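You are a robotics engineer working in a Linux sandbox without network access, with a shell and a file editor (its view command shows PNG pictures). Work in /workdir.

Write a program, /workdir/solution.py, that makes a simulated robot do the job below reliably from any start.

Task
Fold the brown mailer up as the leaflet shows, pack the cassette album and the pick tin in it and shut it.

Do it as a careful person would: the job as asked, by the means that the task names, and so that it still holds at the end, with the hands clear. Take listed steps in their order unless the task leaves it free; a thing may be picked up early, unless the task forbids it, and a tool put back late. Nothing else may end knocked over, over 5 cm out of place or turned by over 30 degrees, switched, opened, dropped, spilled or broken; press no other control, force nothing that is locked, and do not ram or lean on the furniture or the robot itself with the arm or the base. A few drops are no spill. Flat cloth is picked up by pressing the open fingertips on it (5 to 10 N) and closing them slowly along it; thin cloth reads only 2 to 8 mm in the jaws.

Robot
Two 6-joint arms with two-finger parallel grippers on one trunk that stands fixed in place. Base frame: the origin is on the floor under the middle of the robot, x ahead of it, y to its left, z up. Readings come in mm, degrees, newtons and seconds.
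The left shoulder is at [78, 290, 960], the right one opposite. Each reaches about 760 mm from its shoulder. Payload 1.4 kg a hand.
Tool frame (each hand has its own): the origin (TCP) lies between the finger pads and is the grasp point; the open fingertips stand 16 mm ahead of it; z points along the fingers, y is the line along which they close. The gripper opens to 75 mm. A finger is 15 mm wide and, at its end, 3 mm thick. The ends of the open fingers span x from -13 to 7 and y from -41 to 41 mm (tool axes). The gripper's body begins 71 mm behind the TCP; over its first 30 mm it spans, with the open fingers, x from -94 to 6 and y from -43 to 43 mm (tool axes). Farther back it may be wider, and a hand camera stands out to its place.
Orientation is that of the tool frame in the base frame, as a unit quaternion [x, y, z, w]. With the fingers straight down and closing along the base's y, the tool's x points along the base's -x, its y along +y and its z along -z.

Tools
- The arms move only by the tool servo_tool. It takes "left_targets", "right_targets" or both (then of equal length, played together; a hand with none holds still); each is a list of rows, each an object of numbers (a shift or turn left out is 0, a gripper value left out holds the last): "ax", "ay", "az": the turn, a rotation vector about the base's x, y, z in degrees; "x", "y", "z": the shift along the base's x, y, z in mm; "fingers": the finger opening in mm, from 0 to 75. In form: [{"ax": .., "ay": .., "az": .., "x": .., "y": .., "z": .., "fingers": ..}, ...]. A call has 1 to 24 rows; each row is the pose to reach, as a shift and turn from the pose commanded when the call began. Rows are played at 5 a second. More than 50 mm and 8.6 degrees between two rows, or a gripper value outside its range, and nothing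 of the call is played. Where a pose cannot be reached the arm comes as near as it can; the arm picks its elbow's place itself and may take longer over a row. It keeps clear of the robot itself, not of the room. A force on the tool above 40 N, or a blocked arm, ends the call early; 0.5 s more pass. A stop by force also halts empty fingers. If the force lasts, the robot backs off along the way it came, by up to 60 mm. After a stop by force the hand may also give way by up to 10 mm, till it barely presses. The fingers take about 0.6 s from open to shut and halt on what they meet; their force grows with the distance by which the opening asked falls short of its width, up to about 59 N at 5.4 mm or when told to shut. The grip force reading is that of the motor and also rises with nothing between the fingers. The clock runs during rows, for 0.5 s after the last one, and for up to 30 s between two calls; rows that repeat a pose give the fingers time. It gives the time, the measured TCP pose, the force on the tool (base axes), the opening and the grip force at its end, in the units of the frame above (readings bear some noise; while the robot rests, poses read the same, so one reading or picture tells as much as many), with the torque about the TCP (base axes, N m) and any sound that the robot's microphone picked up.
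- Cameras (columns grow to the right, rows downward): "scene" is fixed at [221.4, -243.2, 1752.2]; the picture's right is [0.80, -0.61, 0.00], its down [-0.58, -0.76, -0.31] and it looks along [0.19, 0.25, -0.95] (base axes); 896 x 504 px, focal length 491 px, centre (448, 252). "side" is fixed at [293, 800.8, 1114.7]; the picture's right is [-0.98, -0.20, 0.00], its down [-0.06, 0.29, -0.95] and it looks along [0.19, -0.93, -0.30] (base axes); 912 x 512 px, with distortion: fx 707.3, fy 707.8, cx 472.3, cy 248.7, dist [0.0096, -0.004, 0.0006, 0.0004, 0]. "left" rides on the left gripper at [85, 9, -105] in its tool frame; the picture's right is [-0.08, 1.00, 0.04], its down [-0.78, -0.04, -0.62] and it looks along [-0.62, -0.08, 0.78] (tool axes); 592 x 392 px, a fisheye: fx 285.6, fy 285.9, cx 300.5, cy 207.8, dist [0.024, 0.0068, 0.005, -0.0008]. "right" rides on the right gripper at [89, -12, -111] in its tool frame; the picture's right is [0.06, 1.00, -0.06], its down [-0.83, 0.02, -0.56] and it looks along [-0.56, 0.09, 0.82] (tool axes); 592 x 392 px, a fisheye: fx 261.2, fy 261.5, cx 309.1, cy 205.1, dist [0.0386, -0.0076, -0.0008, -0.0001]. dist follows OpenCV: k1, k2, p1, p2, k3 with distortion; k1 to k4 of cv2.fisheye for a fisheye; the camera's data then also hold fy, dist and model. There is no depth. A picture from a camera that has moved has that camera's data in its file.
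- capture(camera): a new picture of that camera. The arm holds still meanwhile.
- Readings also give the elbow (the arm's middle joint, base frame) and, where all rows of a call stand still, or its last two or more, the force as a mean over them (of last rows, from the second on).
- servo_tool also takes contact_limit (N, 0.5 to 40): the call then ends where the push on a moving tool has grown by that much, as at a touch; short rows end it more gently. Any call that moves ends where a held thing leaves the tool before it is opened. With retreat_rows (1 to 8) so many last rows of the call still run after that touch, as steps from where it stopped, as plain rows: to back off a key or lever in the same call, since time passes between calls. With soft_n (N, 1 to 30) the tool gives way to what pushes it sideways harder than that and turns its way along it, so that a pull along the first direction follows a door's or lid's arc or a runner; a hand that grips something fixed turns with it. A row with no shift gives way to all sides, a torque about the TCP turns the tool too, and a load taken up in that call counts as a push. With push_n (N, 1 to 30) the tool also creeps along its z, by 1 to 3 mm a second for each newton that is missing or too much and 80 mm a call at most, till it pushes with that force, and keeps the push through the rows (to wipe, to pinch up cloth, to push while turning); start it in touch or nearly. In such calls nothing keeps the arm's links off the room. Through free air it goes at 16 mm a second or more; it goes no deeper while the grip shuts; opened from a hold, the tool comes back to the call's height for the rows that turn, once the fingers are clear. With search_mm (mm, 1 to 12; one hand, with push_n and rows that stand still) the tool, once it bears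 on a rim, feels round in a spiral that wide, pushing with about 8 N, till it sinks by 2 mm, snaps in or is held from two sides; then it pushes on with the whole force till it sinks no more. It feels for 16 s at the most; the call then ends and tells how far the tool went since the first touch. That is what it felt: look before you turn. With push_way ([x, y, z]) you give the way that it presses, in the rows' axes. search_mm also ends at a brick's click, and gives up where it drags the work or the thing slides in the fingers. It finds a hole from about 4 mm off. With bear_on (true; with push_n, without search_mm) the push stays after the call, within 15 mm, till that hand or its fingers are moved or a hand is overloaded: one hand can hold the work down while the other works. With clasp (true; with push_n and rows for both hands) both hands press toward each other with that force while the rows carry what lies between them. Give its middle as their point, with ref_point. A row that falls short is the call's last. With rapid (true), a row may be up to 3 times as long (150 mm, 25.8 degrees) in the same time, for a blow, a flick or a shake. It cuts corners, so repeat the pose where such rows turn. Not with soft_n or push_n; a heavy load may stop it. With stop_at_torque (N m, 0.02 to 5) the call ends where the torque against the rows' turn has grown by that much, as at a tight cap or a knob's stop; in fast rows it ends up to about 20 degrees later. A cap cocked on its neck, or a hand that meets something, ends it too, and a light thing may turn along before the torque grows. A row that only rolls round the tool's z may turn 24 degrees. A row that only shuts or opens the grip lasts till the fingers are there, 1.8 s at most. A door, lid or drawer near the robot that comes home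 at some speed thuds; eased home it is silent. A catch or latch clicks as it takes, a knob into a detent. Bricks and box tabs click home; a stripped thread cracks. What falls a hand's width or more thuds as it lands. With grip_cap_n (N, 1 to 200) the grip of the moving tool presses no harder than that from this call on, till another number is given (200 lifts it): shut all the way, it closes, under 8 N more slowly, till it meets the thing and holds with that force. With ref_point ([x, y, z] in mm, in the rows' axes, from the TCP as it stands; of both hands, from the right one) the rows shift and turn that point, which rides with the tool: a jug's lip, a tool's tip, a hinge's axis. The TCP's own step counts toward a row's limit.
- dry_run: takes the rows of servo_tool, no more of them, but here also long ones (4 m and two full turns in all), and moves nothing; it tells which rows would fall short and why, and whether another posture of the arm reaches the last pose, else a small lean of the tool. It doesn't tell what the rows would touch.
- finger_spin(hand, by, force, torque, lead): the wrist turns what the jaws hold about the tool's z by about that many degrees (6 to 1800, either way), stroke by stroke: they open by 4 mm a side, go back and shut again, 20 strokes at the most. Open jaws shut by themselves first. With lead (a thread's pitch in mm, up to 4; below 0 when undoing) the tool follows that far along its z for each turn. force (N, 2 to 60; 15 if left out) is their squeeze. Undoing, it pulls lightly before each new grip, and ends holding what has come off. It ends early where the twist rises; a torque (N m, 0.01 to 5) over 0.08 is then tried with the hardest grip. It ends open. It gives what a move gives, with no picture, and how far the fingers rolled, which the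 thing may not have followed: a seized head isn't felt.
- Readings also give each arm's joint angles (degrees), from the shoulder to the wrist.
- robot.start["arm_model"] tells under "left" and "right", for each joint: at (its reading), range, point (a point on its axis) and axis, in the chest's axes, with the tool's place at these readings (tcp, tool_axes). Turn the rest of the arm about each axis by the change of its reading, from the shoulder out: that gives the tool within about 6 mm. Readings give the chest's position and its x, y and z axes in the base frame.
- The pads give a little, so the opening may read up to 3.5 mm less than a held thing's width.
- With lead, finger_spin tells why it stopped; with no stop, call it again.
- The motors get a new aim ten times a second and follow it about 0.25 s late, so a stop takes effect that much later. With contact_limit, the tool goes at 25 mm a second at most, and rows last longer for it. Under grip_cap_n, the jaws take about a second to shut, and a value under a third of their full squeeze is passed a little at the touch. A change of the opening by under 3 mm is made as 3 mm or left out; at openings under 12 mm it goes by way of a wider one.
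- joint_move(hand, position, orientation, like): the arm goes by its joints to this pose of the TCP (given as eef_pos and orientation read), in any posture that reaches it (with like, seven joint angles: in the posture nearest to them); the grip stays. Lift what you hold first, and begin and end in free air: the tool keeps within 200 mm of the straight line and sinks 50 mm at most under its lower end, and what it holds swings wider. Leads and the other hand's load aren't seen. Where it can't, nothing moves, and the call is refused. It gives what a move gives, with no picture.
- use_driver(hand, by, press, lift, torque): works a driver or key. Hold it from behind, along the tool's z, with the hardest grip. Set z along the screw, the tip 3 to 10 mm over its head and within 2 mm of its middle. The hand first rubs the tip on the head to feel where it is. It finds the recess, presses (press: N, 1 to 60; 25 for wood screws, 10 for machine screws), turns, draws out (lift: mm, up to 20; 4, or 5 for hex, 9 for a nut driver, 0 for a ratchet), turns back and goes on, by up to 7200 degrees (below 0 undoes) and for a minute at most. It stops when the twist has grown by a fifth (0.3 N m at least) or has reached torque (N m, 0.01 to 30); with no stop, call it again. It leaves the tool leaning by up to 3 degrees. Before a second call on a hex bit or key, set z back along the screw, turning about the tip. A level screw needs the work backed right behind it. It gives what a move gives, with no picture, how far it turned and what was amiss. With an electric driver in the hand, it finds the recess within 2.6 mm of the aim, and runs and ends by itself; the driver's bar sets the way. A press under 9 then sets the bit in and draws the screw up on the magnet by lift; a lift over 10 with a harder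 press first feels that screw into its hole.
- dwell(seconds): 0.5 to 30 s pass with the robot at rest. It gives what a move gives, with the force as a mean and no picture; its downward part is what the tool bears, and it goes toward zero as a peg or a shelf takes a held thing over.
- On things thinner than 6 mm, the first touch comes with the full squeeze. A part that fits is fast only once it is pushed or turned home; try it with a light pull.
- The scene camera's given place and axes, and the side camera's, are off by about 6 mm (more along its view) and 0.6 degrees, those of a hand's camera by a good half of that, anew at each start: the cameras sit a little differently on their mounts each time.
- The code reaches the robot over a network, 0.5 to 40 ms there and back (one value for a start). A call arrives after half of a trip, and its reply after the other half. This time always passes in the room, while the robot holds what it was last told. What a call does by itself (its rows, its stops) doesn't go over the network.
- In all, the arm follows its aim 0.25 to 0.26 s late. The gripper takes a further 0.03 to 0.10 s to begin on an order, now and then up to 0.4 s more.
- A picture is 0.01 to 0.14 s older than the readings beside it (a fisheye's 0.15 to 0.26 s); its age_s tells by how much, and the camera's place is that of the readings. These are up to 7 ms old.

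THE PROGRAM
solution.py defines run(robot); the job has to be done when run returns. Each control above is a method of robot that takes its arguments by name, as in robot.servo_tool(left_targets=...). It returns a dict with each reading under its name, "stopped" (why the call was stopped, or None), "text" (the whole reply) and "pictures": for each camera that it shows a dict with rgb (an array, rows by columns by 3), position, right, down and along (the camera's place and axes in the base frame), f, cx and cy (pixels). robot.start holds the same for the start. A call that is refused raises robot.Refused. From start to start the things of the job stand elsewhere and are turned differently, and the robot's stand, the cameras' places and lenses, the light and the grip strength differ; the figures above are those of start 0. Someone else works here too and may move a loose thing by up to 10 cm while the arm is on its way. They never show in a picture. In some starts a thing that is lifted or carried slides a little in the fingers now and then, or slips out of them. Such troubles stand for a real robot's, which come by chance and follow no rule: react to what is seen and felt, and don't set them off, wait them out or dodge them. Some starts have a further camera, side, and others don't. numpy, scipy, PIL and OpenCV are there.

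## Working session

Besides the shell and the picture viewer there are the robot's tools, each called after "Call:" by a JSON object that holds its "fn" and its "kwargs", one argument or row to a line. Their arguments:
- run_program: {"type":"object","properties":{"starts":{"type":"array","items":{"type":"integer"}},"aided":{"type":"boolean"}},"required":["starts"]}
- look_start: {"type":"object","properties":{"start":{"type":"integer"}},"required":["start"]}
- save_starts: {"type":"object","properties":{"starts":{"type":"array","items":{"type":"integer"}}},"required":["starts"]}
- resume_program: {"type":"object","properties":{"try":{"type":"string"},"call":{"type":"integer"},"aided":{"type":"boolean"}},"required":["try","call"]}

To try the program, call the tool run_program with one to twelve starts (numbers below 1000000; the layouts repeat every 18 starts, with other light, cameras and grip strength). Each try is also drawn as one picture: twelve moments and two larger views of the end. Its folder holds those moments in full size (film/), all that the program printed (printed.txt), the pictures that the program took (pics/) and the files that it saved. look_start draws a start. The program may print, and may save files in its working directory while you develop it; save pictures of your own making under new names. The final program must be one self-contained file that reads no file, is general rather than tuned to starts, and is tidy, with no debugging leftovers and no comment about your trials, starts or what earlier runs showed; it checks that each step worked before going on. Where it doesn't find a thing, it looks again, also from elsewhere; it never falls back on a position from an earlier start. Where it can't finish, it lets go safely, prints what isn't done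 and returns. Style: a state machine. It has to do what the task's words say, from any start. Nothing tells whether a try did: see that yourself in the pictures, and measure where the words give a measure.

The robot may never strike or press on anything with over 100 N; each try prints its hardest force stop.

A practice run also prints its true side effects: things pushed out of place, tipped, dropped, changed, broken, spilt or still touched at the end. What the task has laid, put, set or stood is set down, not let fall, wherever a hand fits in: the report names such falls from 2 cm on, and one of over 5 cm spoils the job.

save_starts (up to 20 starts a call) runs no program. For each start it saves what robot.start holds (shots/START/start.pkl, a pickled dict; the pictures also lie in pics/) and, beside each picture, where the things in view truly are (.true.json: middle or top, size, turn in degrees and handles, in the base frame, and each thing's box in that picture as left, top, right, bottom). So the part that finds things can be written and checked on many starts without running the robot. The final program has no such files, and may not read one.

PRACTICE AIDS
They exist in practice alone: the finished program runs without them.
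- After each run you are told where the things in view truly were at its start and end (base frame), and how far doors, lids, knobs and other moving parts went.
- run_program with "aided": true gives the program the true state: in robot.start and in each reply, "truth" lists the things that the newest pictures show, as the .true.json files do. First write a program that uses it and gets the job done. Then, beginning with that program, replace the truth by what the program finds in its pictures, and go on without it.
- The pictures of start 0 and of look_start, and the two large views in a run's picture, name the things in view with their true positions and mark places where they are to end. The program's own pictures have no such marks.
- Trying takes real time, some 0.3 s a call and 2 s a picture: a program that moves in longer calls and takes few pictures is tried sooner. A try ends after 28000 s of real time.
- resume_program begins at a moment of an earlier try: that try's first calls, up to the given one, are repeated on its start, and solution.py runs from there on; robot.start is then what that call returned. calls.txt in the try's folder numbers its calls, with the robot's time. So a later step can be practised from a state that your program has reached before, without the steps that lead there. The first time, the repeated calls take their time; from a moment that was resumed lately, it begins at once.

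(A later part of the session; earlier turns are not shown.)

```bash
cd /workdir && ls && wc -l src/* dev/* && cat src/e_job.py
```

```text
__pycache__
dev
pics
runs
shots
solution.py
src
start0
v
   156 src/a_geometry.py
   135 src/b_model.py
   288 src/c_vision.py
   182 src/d_motion.py
   475 src/e_job.py
  1455 dev/armarm.pkl
    15 dev/build.sh
   109 dev/clr.py
     9 dev/e1.py
    22 dev/e2.py
    19 dev/e3.py
    11 dev/ed.py
    33 dev/feas.py
     8 dev/fitk.py
    25 dev/fitkin.py
    87 dev/harness.py
     2 dev/last.sh
   137 dev/lib0.py
     8 dev/mk.sh
    14 dev/mont.py
    12 dev/rect.py
     5 dev/t1.py
    23 dev/t2.py
     5 dev/t3.py
    31 dev/t4.py
    23 dev/t5.py
    14 dev/t6.py
    21 dev/t7.py
    31 dev/t8.py
    25 dev/t9.py
    25 dev/trk.py
    52 dev/vis0.py
  3457 total


# ---------------------------------------------------------------- the job

PIN_FORCE = 16


class Job:
    def __init__(self, robot):
        self.robot, self.belief = robot, Belief()
        self.arms = Arms(robot, self.belief)

    # ------------------------------------------------------------ looking

    def take(self, camera):
        picture = self.robot.capture(camera=camera)["pictures"][camera]
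        return View(camera, picture, self.arms.joints(camera) if camera in HANDS else None)

    def look(self, *cameras, fingertips=False):
        """Brings the belief up to date from these cameras. Gives how many points of the mailer agree."""
        count = 0
        for camera in cameras:
            view = self.take(camera)
            if fingertips:
                self.belief.learn_fingertips(view, self.arms.readings[camera + "_finger_gap"])
            if camera in HANDS:
                self.belief.set(view.name, np.zeros(6), PLAY)
            count += len(self.belief.refine([view], (6, 3, 2), self.belief.search(view, (8, 4, 2)))[0])
            self.belief.drop(view.name)
        return count

    def check(self, cameras, folds):
        """Looks at the mailer after a step that should have left these folds at these angles, give or take."""
        self.belief.doubt("place", [3, 3, 1.5])
        for name, (angle, spread) in folds.items():
            self.belief.set(name, angle, spread)
        self.look(*cameras)

    # ------------------------------------------------------------ small moves

    def here(self, hand):
        return Way(*self.arms.tip(hand), self.arms.opening[hand])

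    def on(self, name, point, angles, axes=np.eye(3)):
        """A point of the flat blank and axes that ride on its panel, with the creases folded by these angles."""
        panels, point = cut_blank(self.belief["size"]), np.array(point, float)
        for angle in angles[::-1]:
            panel = panels[name]
            fold = turn(panel.axis * angle)
            point, axes, name = panel.pivot + fold @ (point - panel.pivot), fold @ axes, panel.parent
        return point, axes

    def against(self, name, edge, angles, axes, opening, depth=15, force=0):
        """One finger's inner face against a panel's outer side, reaching `depth` past this point of its edge."""
        point, panel_axes = self.on(name, (*edge, 0), angles)
        normal, inward = -panel_axes[:, 2], -panel_axes @ USUAL_BLANK[name].out
        finger = np.sign(axes[:, 1] @ (normal - UP))
        if axes[:, 2] @ normal > 0:
            along = np.cross(normal, inward)
            inward = unit(axes[:, 2] - along * (axes[:, 2] @ along))
        point = point + depth * inward + 1.5 * normal
        return Way([*point[:2], max(point[2], 6)], axes, opening, finger, -force * normal)

    def leaning(self, hand, path, least=0):
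        """The path, as a function of the tool's lean ahead, at the least lean that keeps it within reach."""
        leans = np.arange(least, least + 41, 4)
        margins = [min(self.arms.margin(hand, path(lean)), 5) for lean in leans]
        return path(leans[np.argmax(margins)])

    def obstacles(self):
        return np.vstack([mailer_lines(self.belief.values)[0]] + [block_lines(self.belief.values, name)[0] for name in THINGS])

    def travel(self, hand, way, height, load=0):
        """Up, across at this height at least, and down to the waypoint, by the route that keeps best clear."""
        start, obstacles, routes = self.here(hand), self.obstacles(), []
        for level in (height, height + 50, height + 100):
            first, last = (end.shifted(z=max(level - end.tip[2], 0)) for end in (start, way))
            routes.append([start, first, last, way])
            for corner in ((-50, 60), (-50, 130), (-40, 200), (0, 250), (90, 240)):
                routes += [[start, first, Way((*corner, level), end.axes, end.opening), last, way] for end in (start, way)]
        best, least = None, np.inf
        for route in sorted(routes, key=route_length):
            crowding = self.arms.crowding(hand, route, obstacles, load) if route_length(route) + 100 < least else np.inf
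            if crowding < least:
                best, least = route, crowding
        self.arms.move({hand: best[1:]}, hold=3)
        self.arms.settle(hand)

    def parked(self, hand):
        point = np.array([280, SIDE[hand] * 420, 930])
        return Way(*self.arms.from_room(hand, point, pointing()), WIDE)

    def pin(self, hand, way, height=40):
        """Presses the card onto the table with both fingertips."""
        self.travel(hand, way.shifted(z=12), height)
        self.arms.move({hand: [way, way.pressing(z=-PIN_FORCE)]}, 6, hold=3)

    def unpin(self, hand, height=30):
        way = self.here(hand)
        self.arms.move({hand: [way, way.shifted(z=6), way.shifted(z=height)]}, 20)

    def hook(self, hand, hinge, out, length, axes, push=7, opening=30, top=60):
        """Sets a fingertip on the table by a flat panel's edge, presses on the edge and eases it up
        so far that it stays clear of the table."""
        hinge, out = np.array([*hinge, 0.0]), np.array([*out, 0.0])
        finger, axes = np.sign(axes[:, 1] @ out), turn(7 * np.cross(UP, out)) @ axes

        def at(radius, rise, push=0, down=0):
            return Way(hinge + radius * (out * cos(rise) + UP * sin(rise)), axes, opening, finger, -push * out - down * UP)

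        self.travel(hand, at(length + 4, 0).shifted(z=12), 60)
        self.arms.move({hand: [at(length + 4, 0, 0, 4)]}, 5, hold=2)
        hinge[2] = np.clip(self.arms.tip(hand)[0][2] - at(length, 0).tip[2], -3, 2)
        self.arms.move({hand: [at(length + 4, 0, 0, 1), at(length, 0, 4, 1)]}, 4, hold=2)
        hinge += out * np.clip((self.arms.tip(hand)[0] - at(length, 0).tip) @ out, -6, 0)
        self.arms.move({hand: [at(length, 0, 4, 8), at(length, 0, push, 8), at(length, 0, push, 4), at(length, 0, push)]}, 3, hold=2)
        self.arms.move({hand: [at(length, rise, push * (1 - rise / 180)) for rise in np.linspace(10, top, 6)]}, 3, hold=5)
        self.arms.move({hand: [at(length, top).shifted(*(40 * out))]}, 8, hold=5)

    # ------------------------------------------------------------ states

    def survey(self):
        self.arms.move({hand: [self.parked(hand)] for hand in HANDS}, hold=2)
        view = self.take("scene")
        self.belief.refine([view], (5, 3, 2, 2), self.belief.search(view, (5, 3, 2), 8000))

    def calibrate(self):
        stations = (((-20, 100, 160), 5, 10, 30), ((10, 90, 90), 0, 30, 90), ((140, 75, 70), 30, 0, 0),
                    ((110, 110, 125), 10, 45, 20), ((20, 140, 110), 5, -10, 70))
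        for number, (point, ahead, inward, roll) in enumerate(stations):
            paths = {hand: self.leaning(hand, lambda lean: [Way(point, pointing(lean, inward, roll), WIDE)], ahead)
                     for hand in HANDS}
            self.arms.move(paths, hold=5)
            self.look(*HANDS, fingertips=number in (0, 2))

    def hook_wing(self):
        a, b, h = self.belief["size"]
        u = b + 1.83 * h + 9
        self.pin("left", self.leaning("left", lambda lean: [Way((u - 15, 40, CARD), pointing(lean), WIDE)], 5)[0])
        axes = self.leaning("right", lambda lean: [Way((u, a - 30, 50), pointing(lean))], 5)[0].axes
        self.hook("right", (u, a - 11), (0, 1), 0.83 * h, axes)
        self.unpin("left")
        self.check(["right"], {"right wing": (20, 15)})

    def lift_lid(self):
        a, b, h = self.belief["size"]

        def grip(wall, lean, depth=22, opening=0):
            point = (b + 1.83 * h + 5, a - 11 + 0.83 * h - depth, CARD / 2)
            return Way(*self.on("left wing", point, (wall, 0, 40), rot("x", -90) @ pointing(lean)), opening)

        self.pin("left", Way((-12, 55, CARD), pointing(0, 20, 90), 65))
        ways = self.leaning("right", lambda lean: [grip(0, lean, 22, 36).shifted(v=28), grip(0, lean, 22, 36)]
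                            + [grip(wall, lean) for wall in (10, 20, 30)], -8)
        lean = atan(ways[0].axes[0, 2], -ways[0].axes[0, 0])
        self.travel("right", ways[0], 50)
        self.arms.move({"right": ways[1:2]}, 10, hold=2)
        self.arms.grip("right", 0)
        rise = [grip(wall, lean) for wall in range(35, 86, 5)]
        rise = [way for k, way in enumerate(rise) if self.arms.margin("right", rise[:k + 1]) > 2]
        self.arms.move({"right": ways[2:] + rise}, 15, hold=12)
        self.arms.move({"right": rise[::-1] + ways[-1:]}, 15)
        self.unpin("left", 60)
        self.drag("right", ways[-1], [385, -35, 5])
        self.arms.grip("right", 30)
        self.arms.move({"right": [grip(30, lean, -20, 30)]}, 15, hold=5)
        self.check(HANDS, {"right wing": (30, 8), "back": (25, 10), "lid": (0, 3)})

    def drag(self, hand, way, place):
        self.belief.set("place", place, [6, 4, 2])
        self.arms.move({hand: [way]}, 8, hold=2)

    def behind(self, wall, clear=5):
        """A fingertip behind the back wall's top corner, when the wall stands at this angle."""
        a, b, h = self.belief["size"]
        axes = rot("z", np.interp(wall, (30, 90, 120), (10, -6, 0))) @ pointing(0, np.interp(wall, (90, 150), (60, 40)))
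        if wall >= 90:
            return Way(self.on("back", (b + h + 4, a - 29, -clear), [wall])[0], axes)
        return Way(self.on("back", (b + h + 14, a - 11, -clear), [wall])[0] + 21 * axes[:, 2], axes)

    def fold_back(self):
        b, behind = self.belief["size"][1], self.behind
        self.pin("left", Way((12 - b, -15, CARD), pointing(50, 0, 90)))
        under = behind(self.belief["back"] - 6)
        under.tip[2] = max(under.tip[2], 8)
        self.travel("right", under.shifted(v=70), 30)
        self.arms.move({"right": [under]}, 12)
        self.arms.move({"right": [behind(wall) for wall in range(40, 141, 10)] + [behind(150).pressing(-2, 0, -5)]}, 15, hold=20)
        self.arms.move({"right": [behind(wall) for wall in range(140, 79, -10)] + [behind(78).shifted(v=80, z=40)]}, 15)
        self.unpin("left")
        self.check(["right", "scene"], {"back": (82, 10), "lid": (0, 6), "right wing": (30, 8), "right back ear": (0, 5)})

    def hold_front(self, hand):
        """Takes the front wall, stands it upright and presses it onto the table."""
        a, b, h = self.belief["size"]
        wall = self.belief["front"]

        def grip(wall, depth=28, opening=0):
            return self.front_grip(wall, a - 52, 38, 0, None, depth, opening)

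        self.travel(hand, grip(wall, -12, 36), 85)
        self.arms.move({hand: [grip(wall, opening=36)]}, 12, hold=2)
        self.arms.grip(hand, 0)
        self.arms.move({hand: [grip(89), grip(89).pressing(z=-12)]}, 5, hold=2)
        self.belief.set("front", 88, 2)

    def front_grip(self, wall, v, inward, tilt=0, lean=None, depth=24, opening=0):
        """The left fingers about the front wall, which stands at this angle to the table."""
        a, b, h = self.belief["size"]
        reach = h - 1 - depth
        point = (b - 2 * b * cos(tilt) - reach * cos(wall), v, CARD / 2 + 2 * b * sin(tilt) + reach * sin(wall))
        return Way(point, pointing(lean or 90 - wall, inward, 90), opening)

    def raise_front(self):
        """The right hand tips the mailer back by its lid; the left takes the front wall and bends it against the table."""
        a, b, h = self.belief["size"]
        back, lid = self.belief["back"], self.belief["lid"]

        def on_lid(tilt):
            return Way(self.on("lid", (3 * b + h - 18, 40, CARD + 4), (back - tilt, lid))[0], pointing(25, 20, 90))

        def grip(wall, *rest):
            return self.front_grip(wall, 30, 15, *rest)

        self.travel("left", grip(20, 20, 30, -12, 60), 60)
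        self.travel("right", on_lid(-12).shifted(v=a + 30), 150)
        self.arms.move({"right": [on_lid(-12), on_lid(-4)]})
        self.arms.move({"right": [on_lid(tilt) for tilt in (0, 10, 20, 33)]}, 8)
        self.arms.move({"left": [grip(20, 20, 45, 24, 60)]}, 12, hold=2)
        self.arms.move({"left": [grip(20, 20, 50, 24, 20)]}, 5, hold=2)
        self.arms.move({"right": [on_lid(15), on_lid(0), on_lid(-12), on_lid(-12).shifted(v=a + 30)],
                        "left": [grip(32, 17, 50)]}, 10)
        self.arms.move({"left": [grip(50, 10), grip(60), grip(80), grip(110)]}, 12, hold=10)
        self.arms.move({"left": [grip(80), grip(62)]}, 12, hold=2)
        self.arms.move({"left": [grip(62, 0, None, 24, 34), grip(62, 0, None, -15, 34)]}, 15, hold=5)
        self.check(["left"], {"front": (56, 10), "back": (back - 15, 8)})

    def fold_front(self):
        a, b, h = self.belief["size"]
        hold = Way((b - 22, 25, CARD), pointing(9, 36, 90))

        def before(wall, force=0):
            axes = pointing(*(np.interp(wall, (50, 110), keys) for keys in ((36, 48), (22, 36))), 90)
            return self.against("front", (1 - b - h, 37), [wall], axes, np.interp(wall, (110, 145), (34, 20)), 12, force)

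        def sweep(walls, forces, hold_rows=0):
            ways = [before(wall, force) for wall, force in zip(walls, forces)]
            self.arms.move({"left": ways, "right": [hold.pressing(-0.8 * way.force[0], 0, -PIN_FORCE) for way in ways]}, 8, hold_rows)

        self.pin("right", hold, 85)
        self.travel("left", before(self.belief["front"] - 12), 60)
        sweep((60, 75, 90), (1, 2, 3), 2)
        sweep((100, 115, 130), (4, 5, 5), 2)
        sweep((145, 155), (5, 5), 20)
        sweep((145, 130, 115, 100, 85), (3, 2, 1, 0, 0))
        self.arms.move({"left": [before(75).shifted(-25, 0, 50)]}, 15, hold=5)
        self.unpin("right", 80)
        self.check(["left"], {"front": (90, 10)})

    def fold_front_ear(self, hand):
        a, b, h = self.belief["size"]
        wall = self.belief["front"]

        def at(ear):
            axes = rot("z", np.interp(ear, (20, 90), (60, 15))) @ pointing(0, np.interp(ear, (20, 90), (30, 38)))
            return Way(self.on("left front ear", (-b - 27, a + 0.92 * b - 17, -3), (wall, ear))[0], axes, 60, 1)

        self.travel(hand, at(self.belief[hand + " front ear"] - 15), 85)
        self.arms.move({hand: [at(ear) for ear in range(0, 91, 15)]}, 15, hold=2)
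        self.arms.move({hand: [at(ear) for ear in (105, 120, 135, 145, 156)]}, 15, hold=15)
        self.arms.move({hand: [at(ear) for ear in range(120, 44, -15)] + [at(45).shifted(z=55)]}, 15, hold=6)
        self.check([hand], {hand + " front ear": (80, 15), "front": (wall, 5)})

    def fold_back_ear(self, hand):
        a, b, h = self.belief["size"]
        wall = self.belief["back"]

        def at(ear):
            swing, lean = (np.interp(ear, (10, 50, 90, 130), keys) for keys in ((0, 5, 30, 60), (35, 50, 50, 42)))
            return Way(self.on("left back ear", (b + 24, a + 0.92 * b - 17, -6), (wall, ear))[0], rot("z", swing) @ pointing(0, lean))

        self.travel(hand, at(-15).shifted(5, 45, 25), 85)
        self.arms.move({hand: [at(-15)]}, 20)
        self.arms.move({hand: [at(ear) for ear in range(0, 91, 15)]}, 15, hold=2)
        self.arms.move({hand: [at(ear) for ear in (105, 120, 135, 145, 156)]}, 15, hold=15)
        self.arms.move({hand: [at(ear) for ear in range(120, 44, -15)] + [at(45).shifted(-30, 50, 55)]}, 15, hold=6)
        self.check([hand], {hand + " back ear": (80, 15), "back": (wall, 5)})

    def hold_ear(self, hand, ear=72):
        """Takes the back ear and pulls the back wall upright by it, till the ear bears on the table."""
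        a, b, h = self.belief["size"]
        back, now = self.belief["back"], self.belief[hand + " back ear"]

        def grip(wall, ear, height=0.4 * h, opening=0):
            axes = rot("y", 90) @ rot("z", -90) @ pointing(42)
            return Way(*self.on("left back ear", (b + height, a + 0.6 * b, CARD / 2), (wall, ear), axes), opening)

        self.travel(hand, grip(back, now, h + 8, 36), 85)
        self.arms.move({hand: [grip(back, now, opening=36)]}, 12, hold=2)
        self.arms.grip(hand, 0)
        self.arms.move({hand: [grip(90, ear), grip(92, ear).pressing(z=-6)]}, 5, hold=2)
        eased = grip(87, ear).shifted(*(self.here(hand).tip - grip(92, ear).tip))
        self.arms.move({hand: [eased]}, 3, hold=2)

    def hook_side(self, hand):
        a, b, h = self.belief["size"]
        self.hook(hand, (0, a + h + 3), (0, 1), h - 0.5, pointing(10))
        self.check([hand], {hand + " outer": (6, 4), hand + " rim": (35, 10), hand + " inner": (12, 8)})

    def side_angles(self, hand):
        return [self.belief[f"{hand} {name}"] for name in ("outer", "rim", "inner")]

    def raise_side(self, hand):
        """Takes the side flap by its end and stands the outer wall up."""
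        a, b, h = self.belief["size"]

        def grip(outer, inner, force=0, opening=0, depth=22):
            point = self.on("left inner", (-6, a + 2 * h + 2.5 - depth, CARD / 2), (outer, inner * 0.8, inner * 0.2))[0]
            return Way(point, rot("x", outer + inner - 90) @ pointing(20), opening, 0, rot("x", outer) @ UP * force)

        def under(angles, *rest):
            return self.against("left inner", (-6, a + 2 * h + 2.5), angles, grip(0, 47).axes, *rest)

        first = under(self.side_angles(hand), 36, 20)
        self.travel(hand, first.shifted(v=22), 60)
        self.arms.move({hand: [first, under((5, 34, 8), 30, 22, 1.5), grip(5, 42)]}, 5, hold=2)
        self.arms.move({hand: [grip(20, 40, 2), grip(50, 30, 2), grip(70, 24, 2), grip(88, 22, 2)]}, 8, hold=5)
        self.arms.move({hand: [grip(70, 20, 1), grip(50, 20), grip(48, 20, 0, 36), grip(48, 20, 0, 36, -20)]}, 12, hold=5)
        self.check([hand], {hand + " outer": (47, 8), hand + " rim": (20, 8), hand + " inner": (0, 4)})

    def roll_side(self, hand):
        """Pushes the side flap over the ears till its inner wall is level."""
        a, b, h = self.belief["size"]

        def at(outer, inner, force=0, clear=2):
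            axes = pointing(*(np.interp(outer + inner, (70, 120, 180), keys) for keys in ((15, 25, 32), (52, 25, 5))))
            point, panel = self.on("left inner", (-6, a + 2 * h - 20, -clear), (outer, inner * 0.65, inner * 0.35))
            return Way(point, axes, finger=-1, force=force * panel[:, 2])

        outer, rim, inner = self.side_angles(hand)
        self.travel(hand, at(outer, rim + inner, 0, 18), 135)
        self.arms.move({hand: [at(88, angle, 2) for angle in np.linspace(rim + inner + 15, 92, 4)]}, 8, hold=2)

    def tuck_side(self, hand):
        """With a finger to either side of the wall, folds the inner wall down and draws its tabs into their slots."""
        a, b, h = self.belief["size"]

        def astride(inner, opening=None):
            depth, lean, room, push = (np.interp(inner, (95, 115, 132, 155), keys) for keys in
                                       ((24, 24, 22, 3), (-3, 0, 0, -10), (32, 28, 4, 3), (0.8, 0.5, 0, 0)))
            point = self.on("left inner", (-6, a + 2 * h + 2.5 - depth, -2), (89, inner / 2, inner / 2))[0]
            axes = pointing(32, lean)
            return Way(point, axes, opening or ([point[0], a + room, h] - point) @ axes[:, 1], -1, (0, -push, 0))

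        self.arms.move({hand: [astride(95, NARROW), astride(95), astride(115)]}, 4, hold=2)
        self.arms.move({hand: [astride(inner) for inner in (124, 132)]}, 4, hold=2)
        self.arms.move({hand: [astride(inner) for inner in (142, 155)]}, 6, hold=2)
        shut = Way([*astride(180).tip[:2], 16], astride(180).axes, 8)
        self.arms.grip(hand, self.arms.opening[hand], 25)
        self.arms.move({hand: [shut]}, 2, hold=5)
        self.arms.grip(hand, 8, 8)
        self.arms.move({hand: [shut.shifted(z=-8)]}, 1.5, hold=2)
        self.arms.grip(hand, 30)
        self.arms.move({hand: [self.here(hand).shifted(-35, -12, 70)]}, 20, hold=5)
        self.check([hand], {hand + " outer": (88, 4), hand + " rim": (82, 6), hand + " inner": (96, 6)})

    def let_go(self, hand, opening=32, back=55):
        """Opens the fingers and draws them back along their length."""
        self.arms.move({hand: [self.here(hand)]})
        self.arms.grip(hand, opening)
        self.arms.move({hand: [self.here(hand).back(back)]}, 20, hold=5)

    def grasp(self, hand, name):
        """The grip on the cassette, across its thickness, or on the tin, that is best within reach."""
        (x, y, yaw), size = self.belief[name], self.belief[name + " size"]
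        if name == "cassette":
            choices = [(rot("z", yaw + swing) @ pointing(lean, 0, 90), size[2] - 26, size[1], lean / 4)
                       for swing in (90, 270) for lean in (0, 4, 8, 12)]
        else:
            choices = [(rot("z", yaw + swing) @ pointing(35), 4, size[1 - swing // 90 % 2], swing % 180 / 9)
                       for swing in (0, 90, 180, 270)]
        ways = [Way(*self.arms.from_room(hand, np.array([x, y, self.belief["table"] + height]), axes), min(width + 35, WIDE))
                for axes, height, width, _ in choices]
        best = np.argmax([min(self.arms.margin(hand, [way, way.back(50)]), 20) - choice[3] for way, choice in zip(ways, choices)])
        return ways[best], choices[best][2]

    def fetch(self, hand, name):
        way, width = self.grasp(hand, name)
        self.travel(hand, way.back(50), 110)
        self.check([hand], {})
        way, width = self.grasp(hand, name)
        self.arms.move({hand: [way.back(40), way]}, 12, hold=2)
        self.arms.grip(hand, 0, 20)
        self.arms.move({hand: [self.here(hand).shifted(z=70)]}, 20, hold=2)

    def lay_cassette(self, hand):
        """Stands the cassette aslant in the tray, then lets it down along the front finger."""
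        b, (_, thickness, height) = self.belief["size"][1], self.belief["cassette size"]
        foot = np.array([b - 20, 0, CARD])

        def at(slope, lean, past, opening):
            axes = pointing(lean, 0, 90)
            return Way(foot + height * np.array([-cos(slope), 0, sin(slope)]) + past * axes[:, 2], axes, opening, -1)

        held = at(48, 42, 26, thickness)
        held.opening = 0
        self.travel(hand, held.shifted(-4, 0, 15), 125, 120)
        self.arms.move({hand: [held]}, 5, hold=2)
        self.arms.move({hand: [at(48, 42, 26, thickness + 6), at(44, 38, 18, 36), at(33, 25, 8, 36), at(28, 25, -10, 36)]}, 4, hold=2)
        self.arms.move({hand: [self.here(hand).back(70)]}, 20, hold=5)

    def lay_tin(self, hand):
        """Sets the tin down on the cassette."""
        b, (_, thickness, height) = self.belief["size"][1], self.belief["cassette size"]
        way = Way((b - 20 - height / 2, 0, CARD + thickness + 4), pointing(35), 0)
        self.travel(hand, way.shifted(z=15), 90, 60)
        self.arms.move({hand: [way, way.pressing(z=-2)]}, 5, hold=2)
        self.let_go(hand, min(self.arms.readings[hand + "_finger_gap"] + 14, WIDE), 80)

    def fold_wing(self, hand):
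        """One fingertip sweeps the wing round; the other comes to bear on the lid from behind."""
        a, b, h = self.belief["size"]

        def at(wing, lid=6, room=0, force=0, clear=2):
            point, panel = self.on("left wing", (b + 1.85 * h, a + 0.83 * h - 24, -clear), (90, lid, wing))
            axes, back = pointing(6, 58, 90), self.on("lid", (b + 1.85 * h, 0, 0), (90, lid))[0]
            return Way(point, axes, max((back - point) @ axes[:, 1] + room, 13), -1, force * panel[:, 2])

        lid = self.belief["lid"]
        self.travel(hand, at(0, min(lid, 0), clear=18).shifted(v=30, z=15), 120)
        self.arms.move({hand: [at(0, min(lid, 0), clear=18), at(15), at(35), at(55, force=1), at(75, 6, 14, 2), at(95, 6, 14, 3)]}, 10, hold=2)
        self.arms.move({hand: [at(115, 6, 8, 3), at(135, 6, 0, 1), at(150), at(162)]}, 6, hold=5)
        self.arms.move({hand: [at(135, 6, 5), at(105, 6, 12), at(75, 6, 12), at(75, 6, 12).back(50)]}, 12, hold=5)
        self.check([hand], {hand + " wing": (88, 10), "lid": (0, 8)})

    def bend_tuck(self, hand):
        """Takes the tuck flap from above and breaks its crease."""
        a, b, h = self.belief["size"]

        def grip(lid, tuck, opening=0):
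            point = self.on("tuck", (3 * b + 1.83 * h - 32, a - 48, CARD / 2), (90, lid, tuck))[0]
            return Way(point, pointing(max(lid + tuck, 10), 36, 90), opening)

        first = grip(self.belief["lid"], self.belief["tuck"], 50)
        self.travel(hand, first.back(40), 200)
        self.arms.move({hand: [first, grip(7, 3, 24)]}, 10, hold=2)
        self.arms.grip(hand, 0)
        self.arms.move({hand: [grip(4, 30), grip(-3, 55), grip(-9, 75), grip(-15, 99)]}, 8, hold=5)
        self.arms.move({hand: [grip(-8, 75), grip(0, 55), grip(0, 52, 40), grip(0, 52, 40).back(50)]}, 12, hold=5)
        self.check([hand], {"tuck": (50, 10), "lid": (0, 8)})

    def shut_lid(self, hand):
        """Squeezes the tuck flap toward the lid between two fingertips, and lowers both till the flap is in the tray."""
        a, b, h = self.belief["size"]
        crease, start = 3 * b + h - 6, self.belief["lid"]

        def astride(lid, tuck, reach=35, force=0, room=0):
            front = self.on("tuck", (crease + reach, 0, 0), (91, lid, tuck))[0]
            back = self.on("lid", (crease - 35, 0, 0), (91, lid))[0]
            axes = pointing(max(lid + tuck / 2 - 90, 38 - tuck / 2, -8), 36, 90)
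            return Way(front, axes, (back - front) @ axes[:, 1] + room, -1, force * unit([b, 0, h] - front))

        def on_lid(lid, lean, opening):
            return Way(self.on("lid", (crease - 35, 0, 0), (91, lid))[0], pointing(lean, 36, 90), opening, 1, (0, 0, -3))

        tuck = self.belief["tuck"]
        first = astride(start, tuck, 42, 0, 10)
        self.travel(hand, first.shifted(10, 0, 14), 150)
        self.arms.move({hand: [first, astride(start + 8, tuck + 15, 41, 1, 8), astride(start + 10, 100, 38, 4, 3),
                               astride(start + 12, 120, 36, 4), astride(start + 14, 135, 35, 3)]}, 5, hold=2)
        self.arms.move({hand: [astride(lid, 135).pressing(z=-3) for lid in np.linspace(start + 14, 70, 7)]}, 6, hold=2)
        self.arms.move({hand: [on_lid(72, 36, 40), on_lid(76, 22, 58)]}, 4, hold=2)
        self.arms.move({hand: [on_lid(84, 10, 66), on_lid(91, 5, 66), on_lid(91, 5, 66).pressing(z=-18)]}, 4, hold=16)
        self.unpin(hand, 70)
        self.check(HANDS, {"lid": (90, 10), "tuck": (90, 5)})
```

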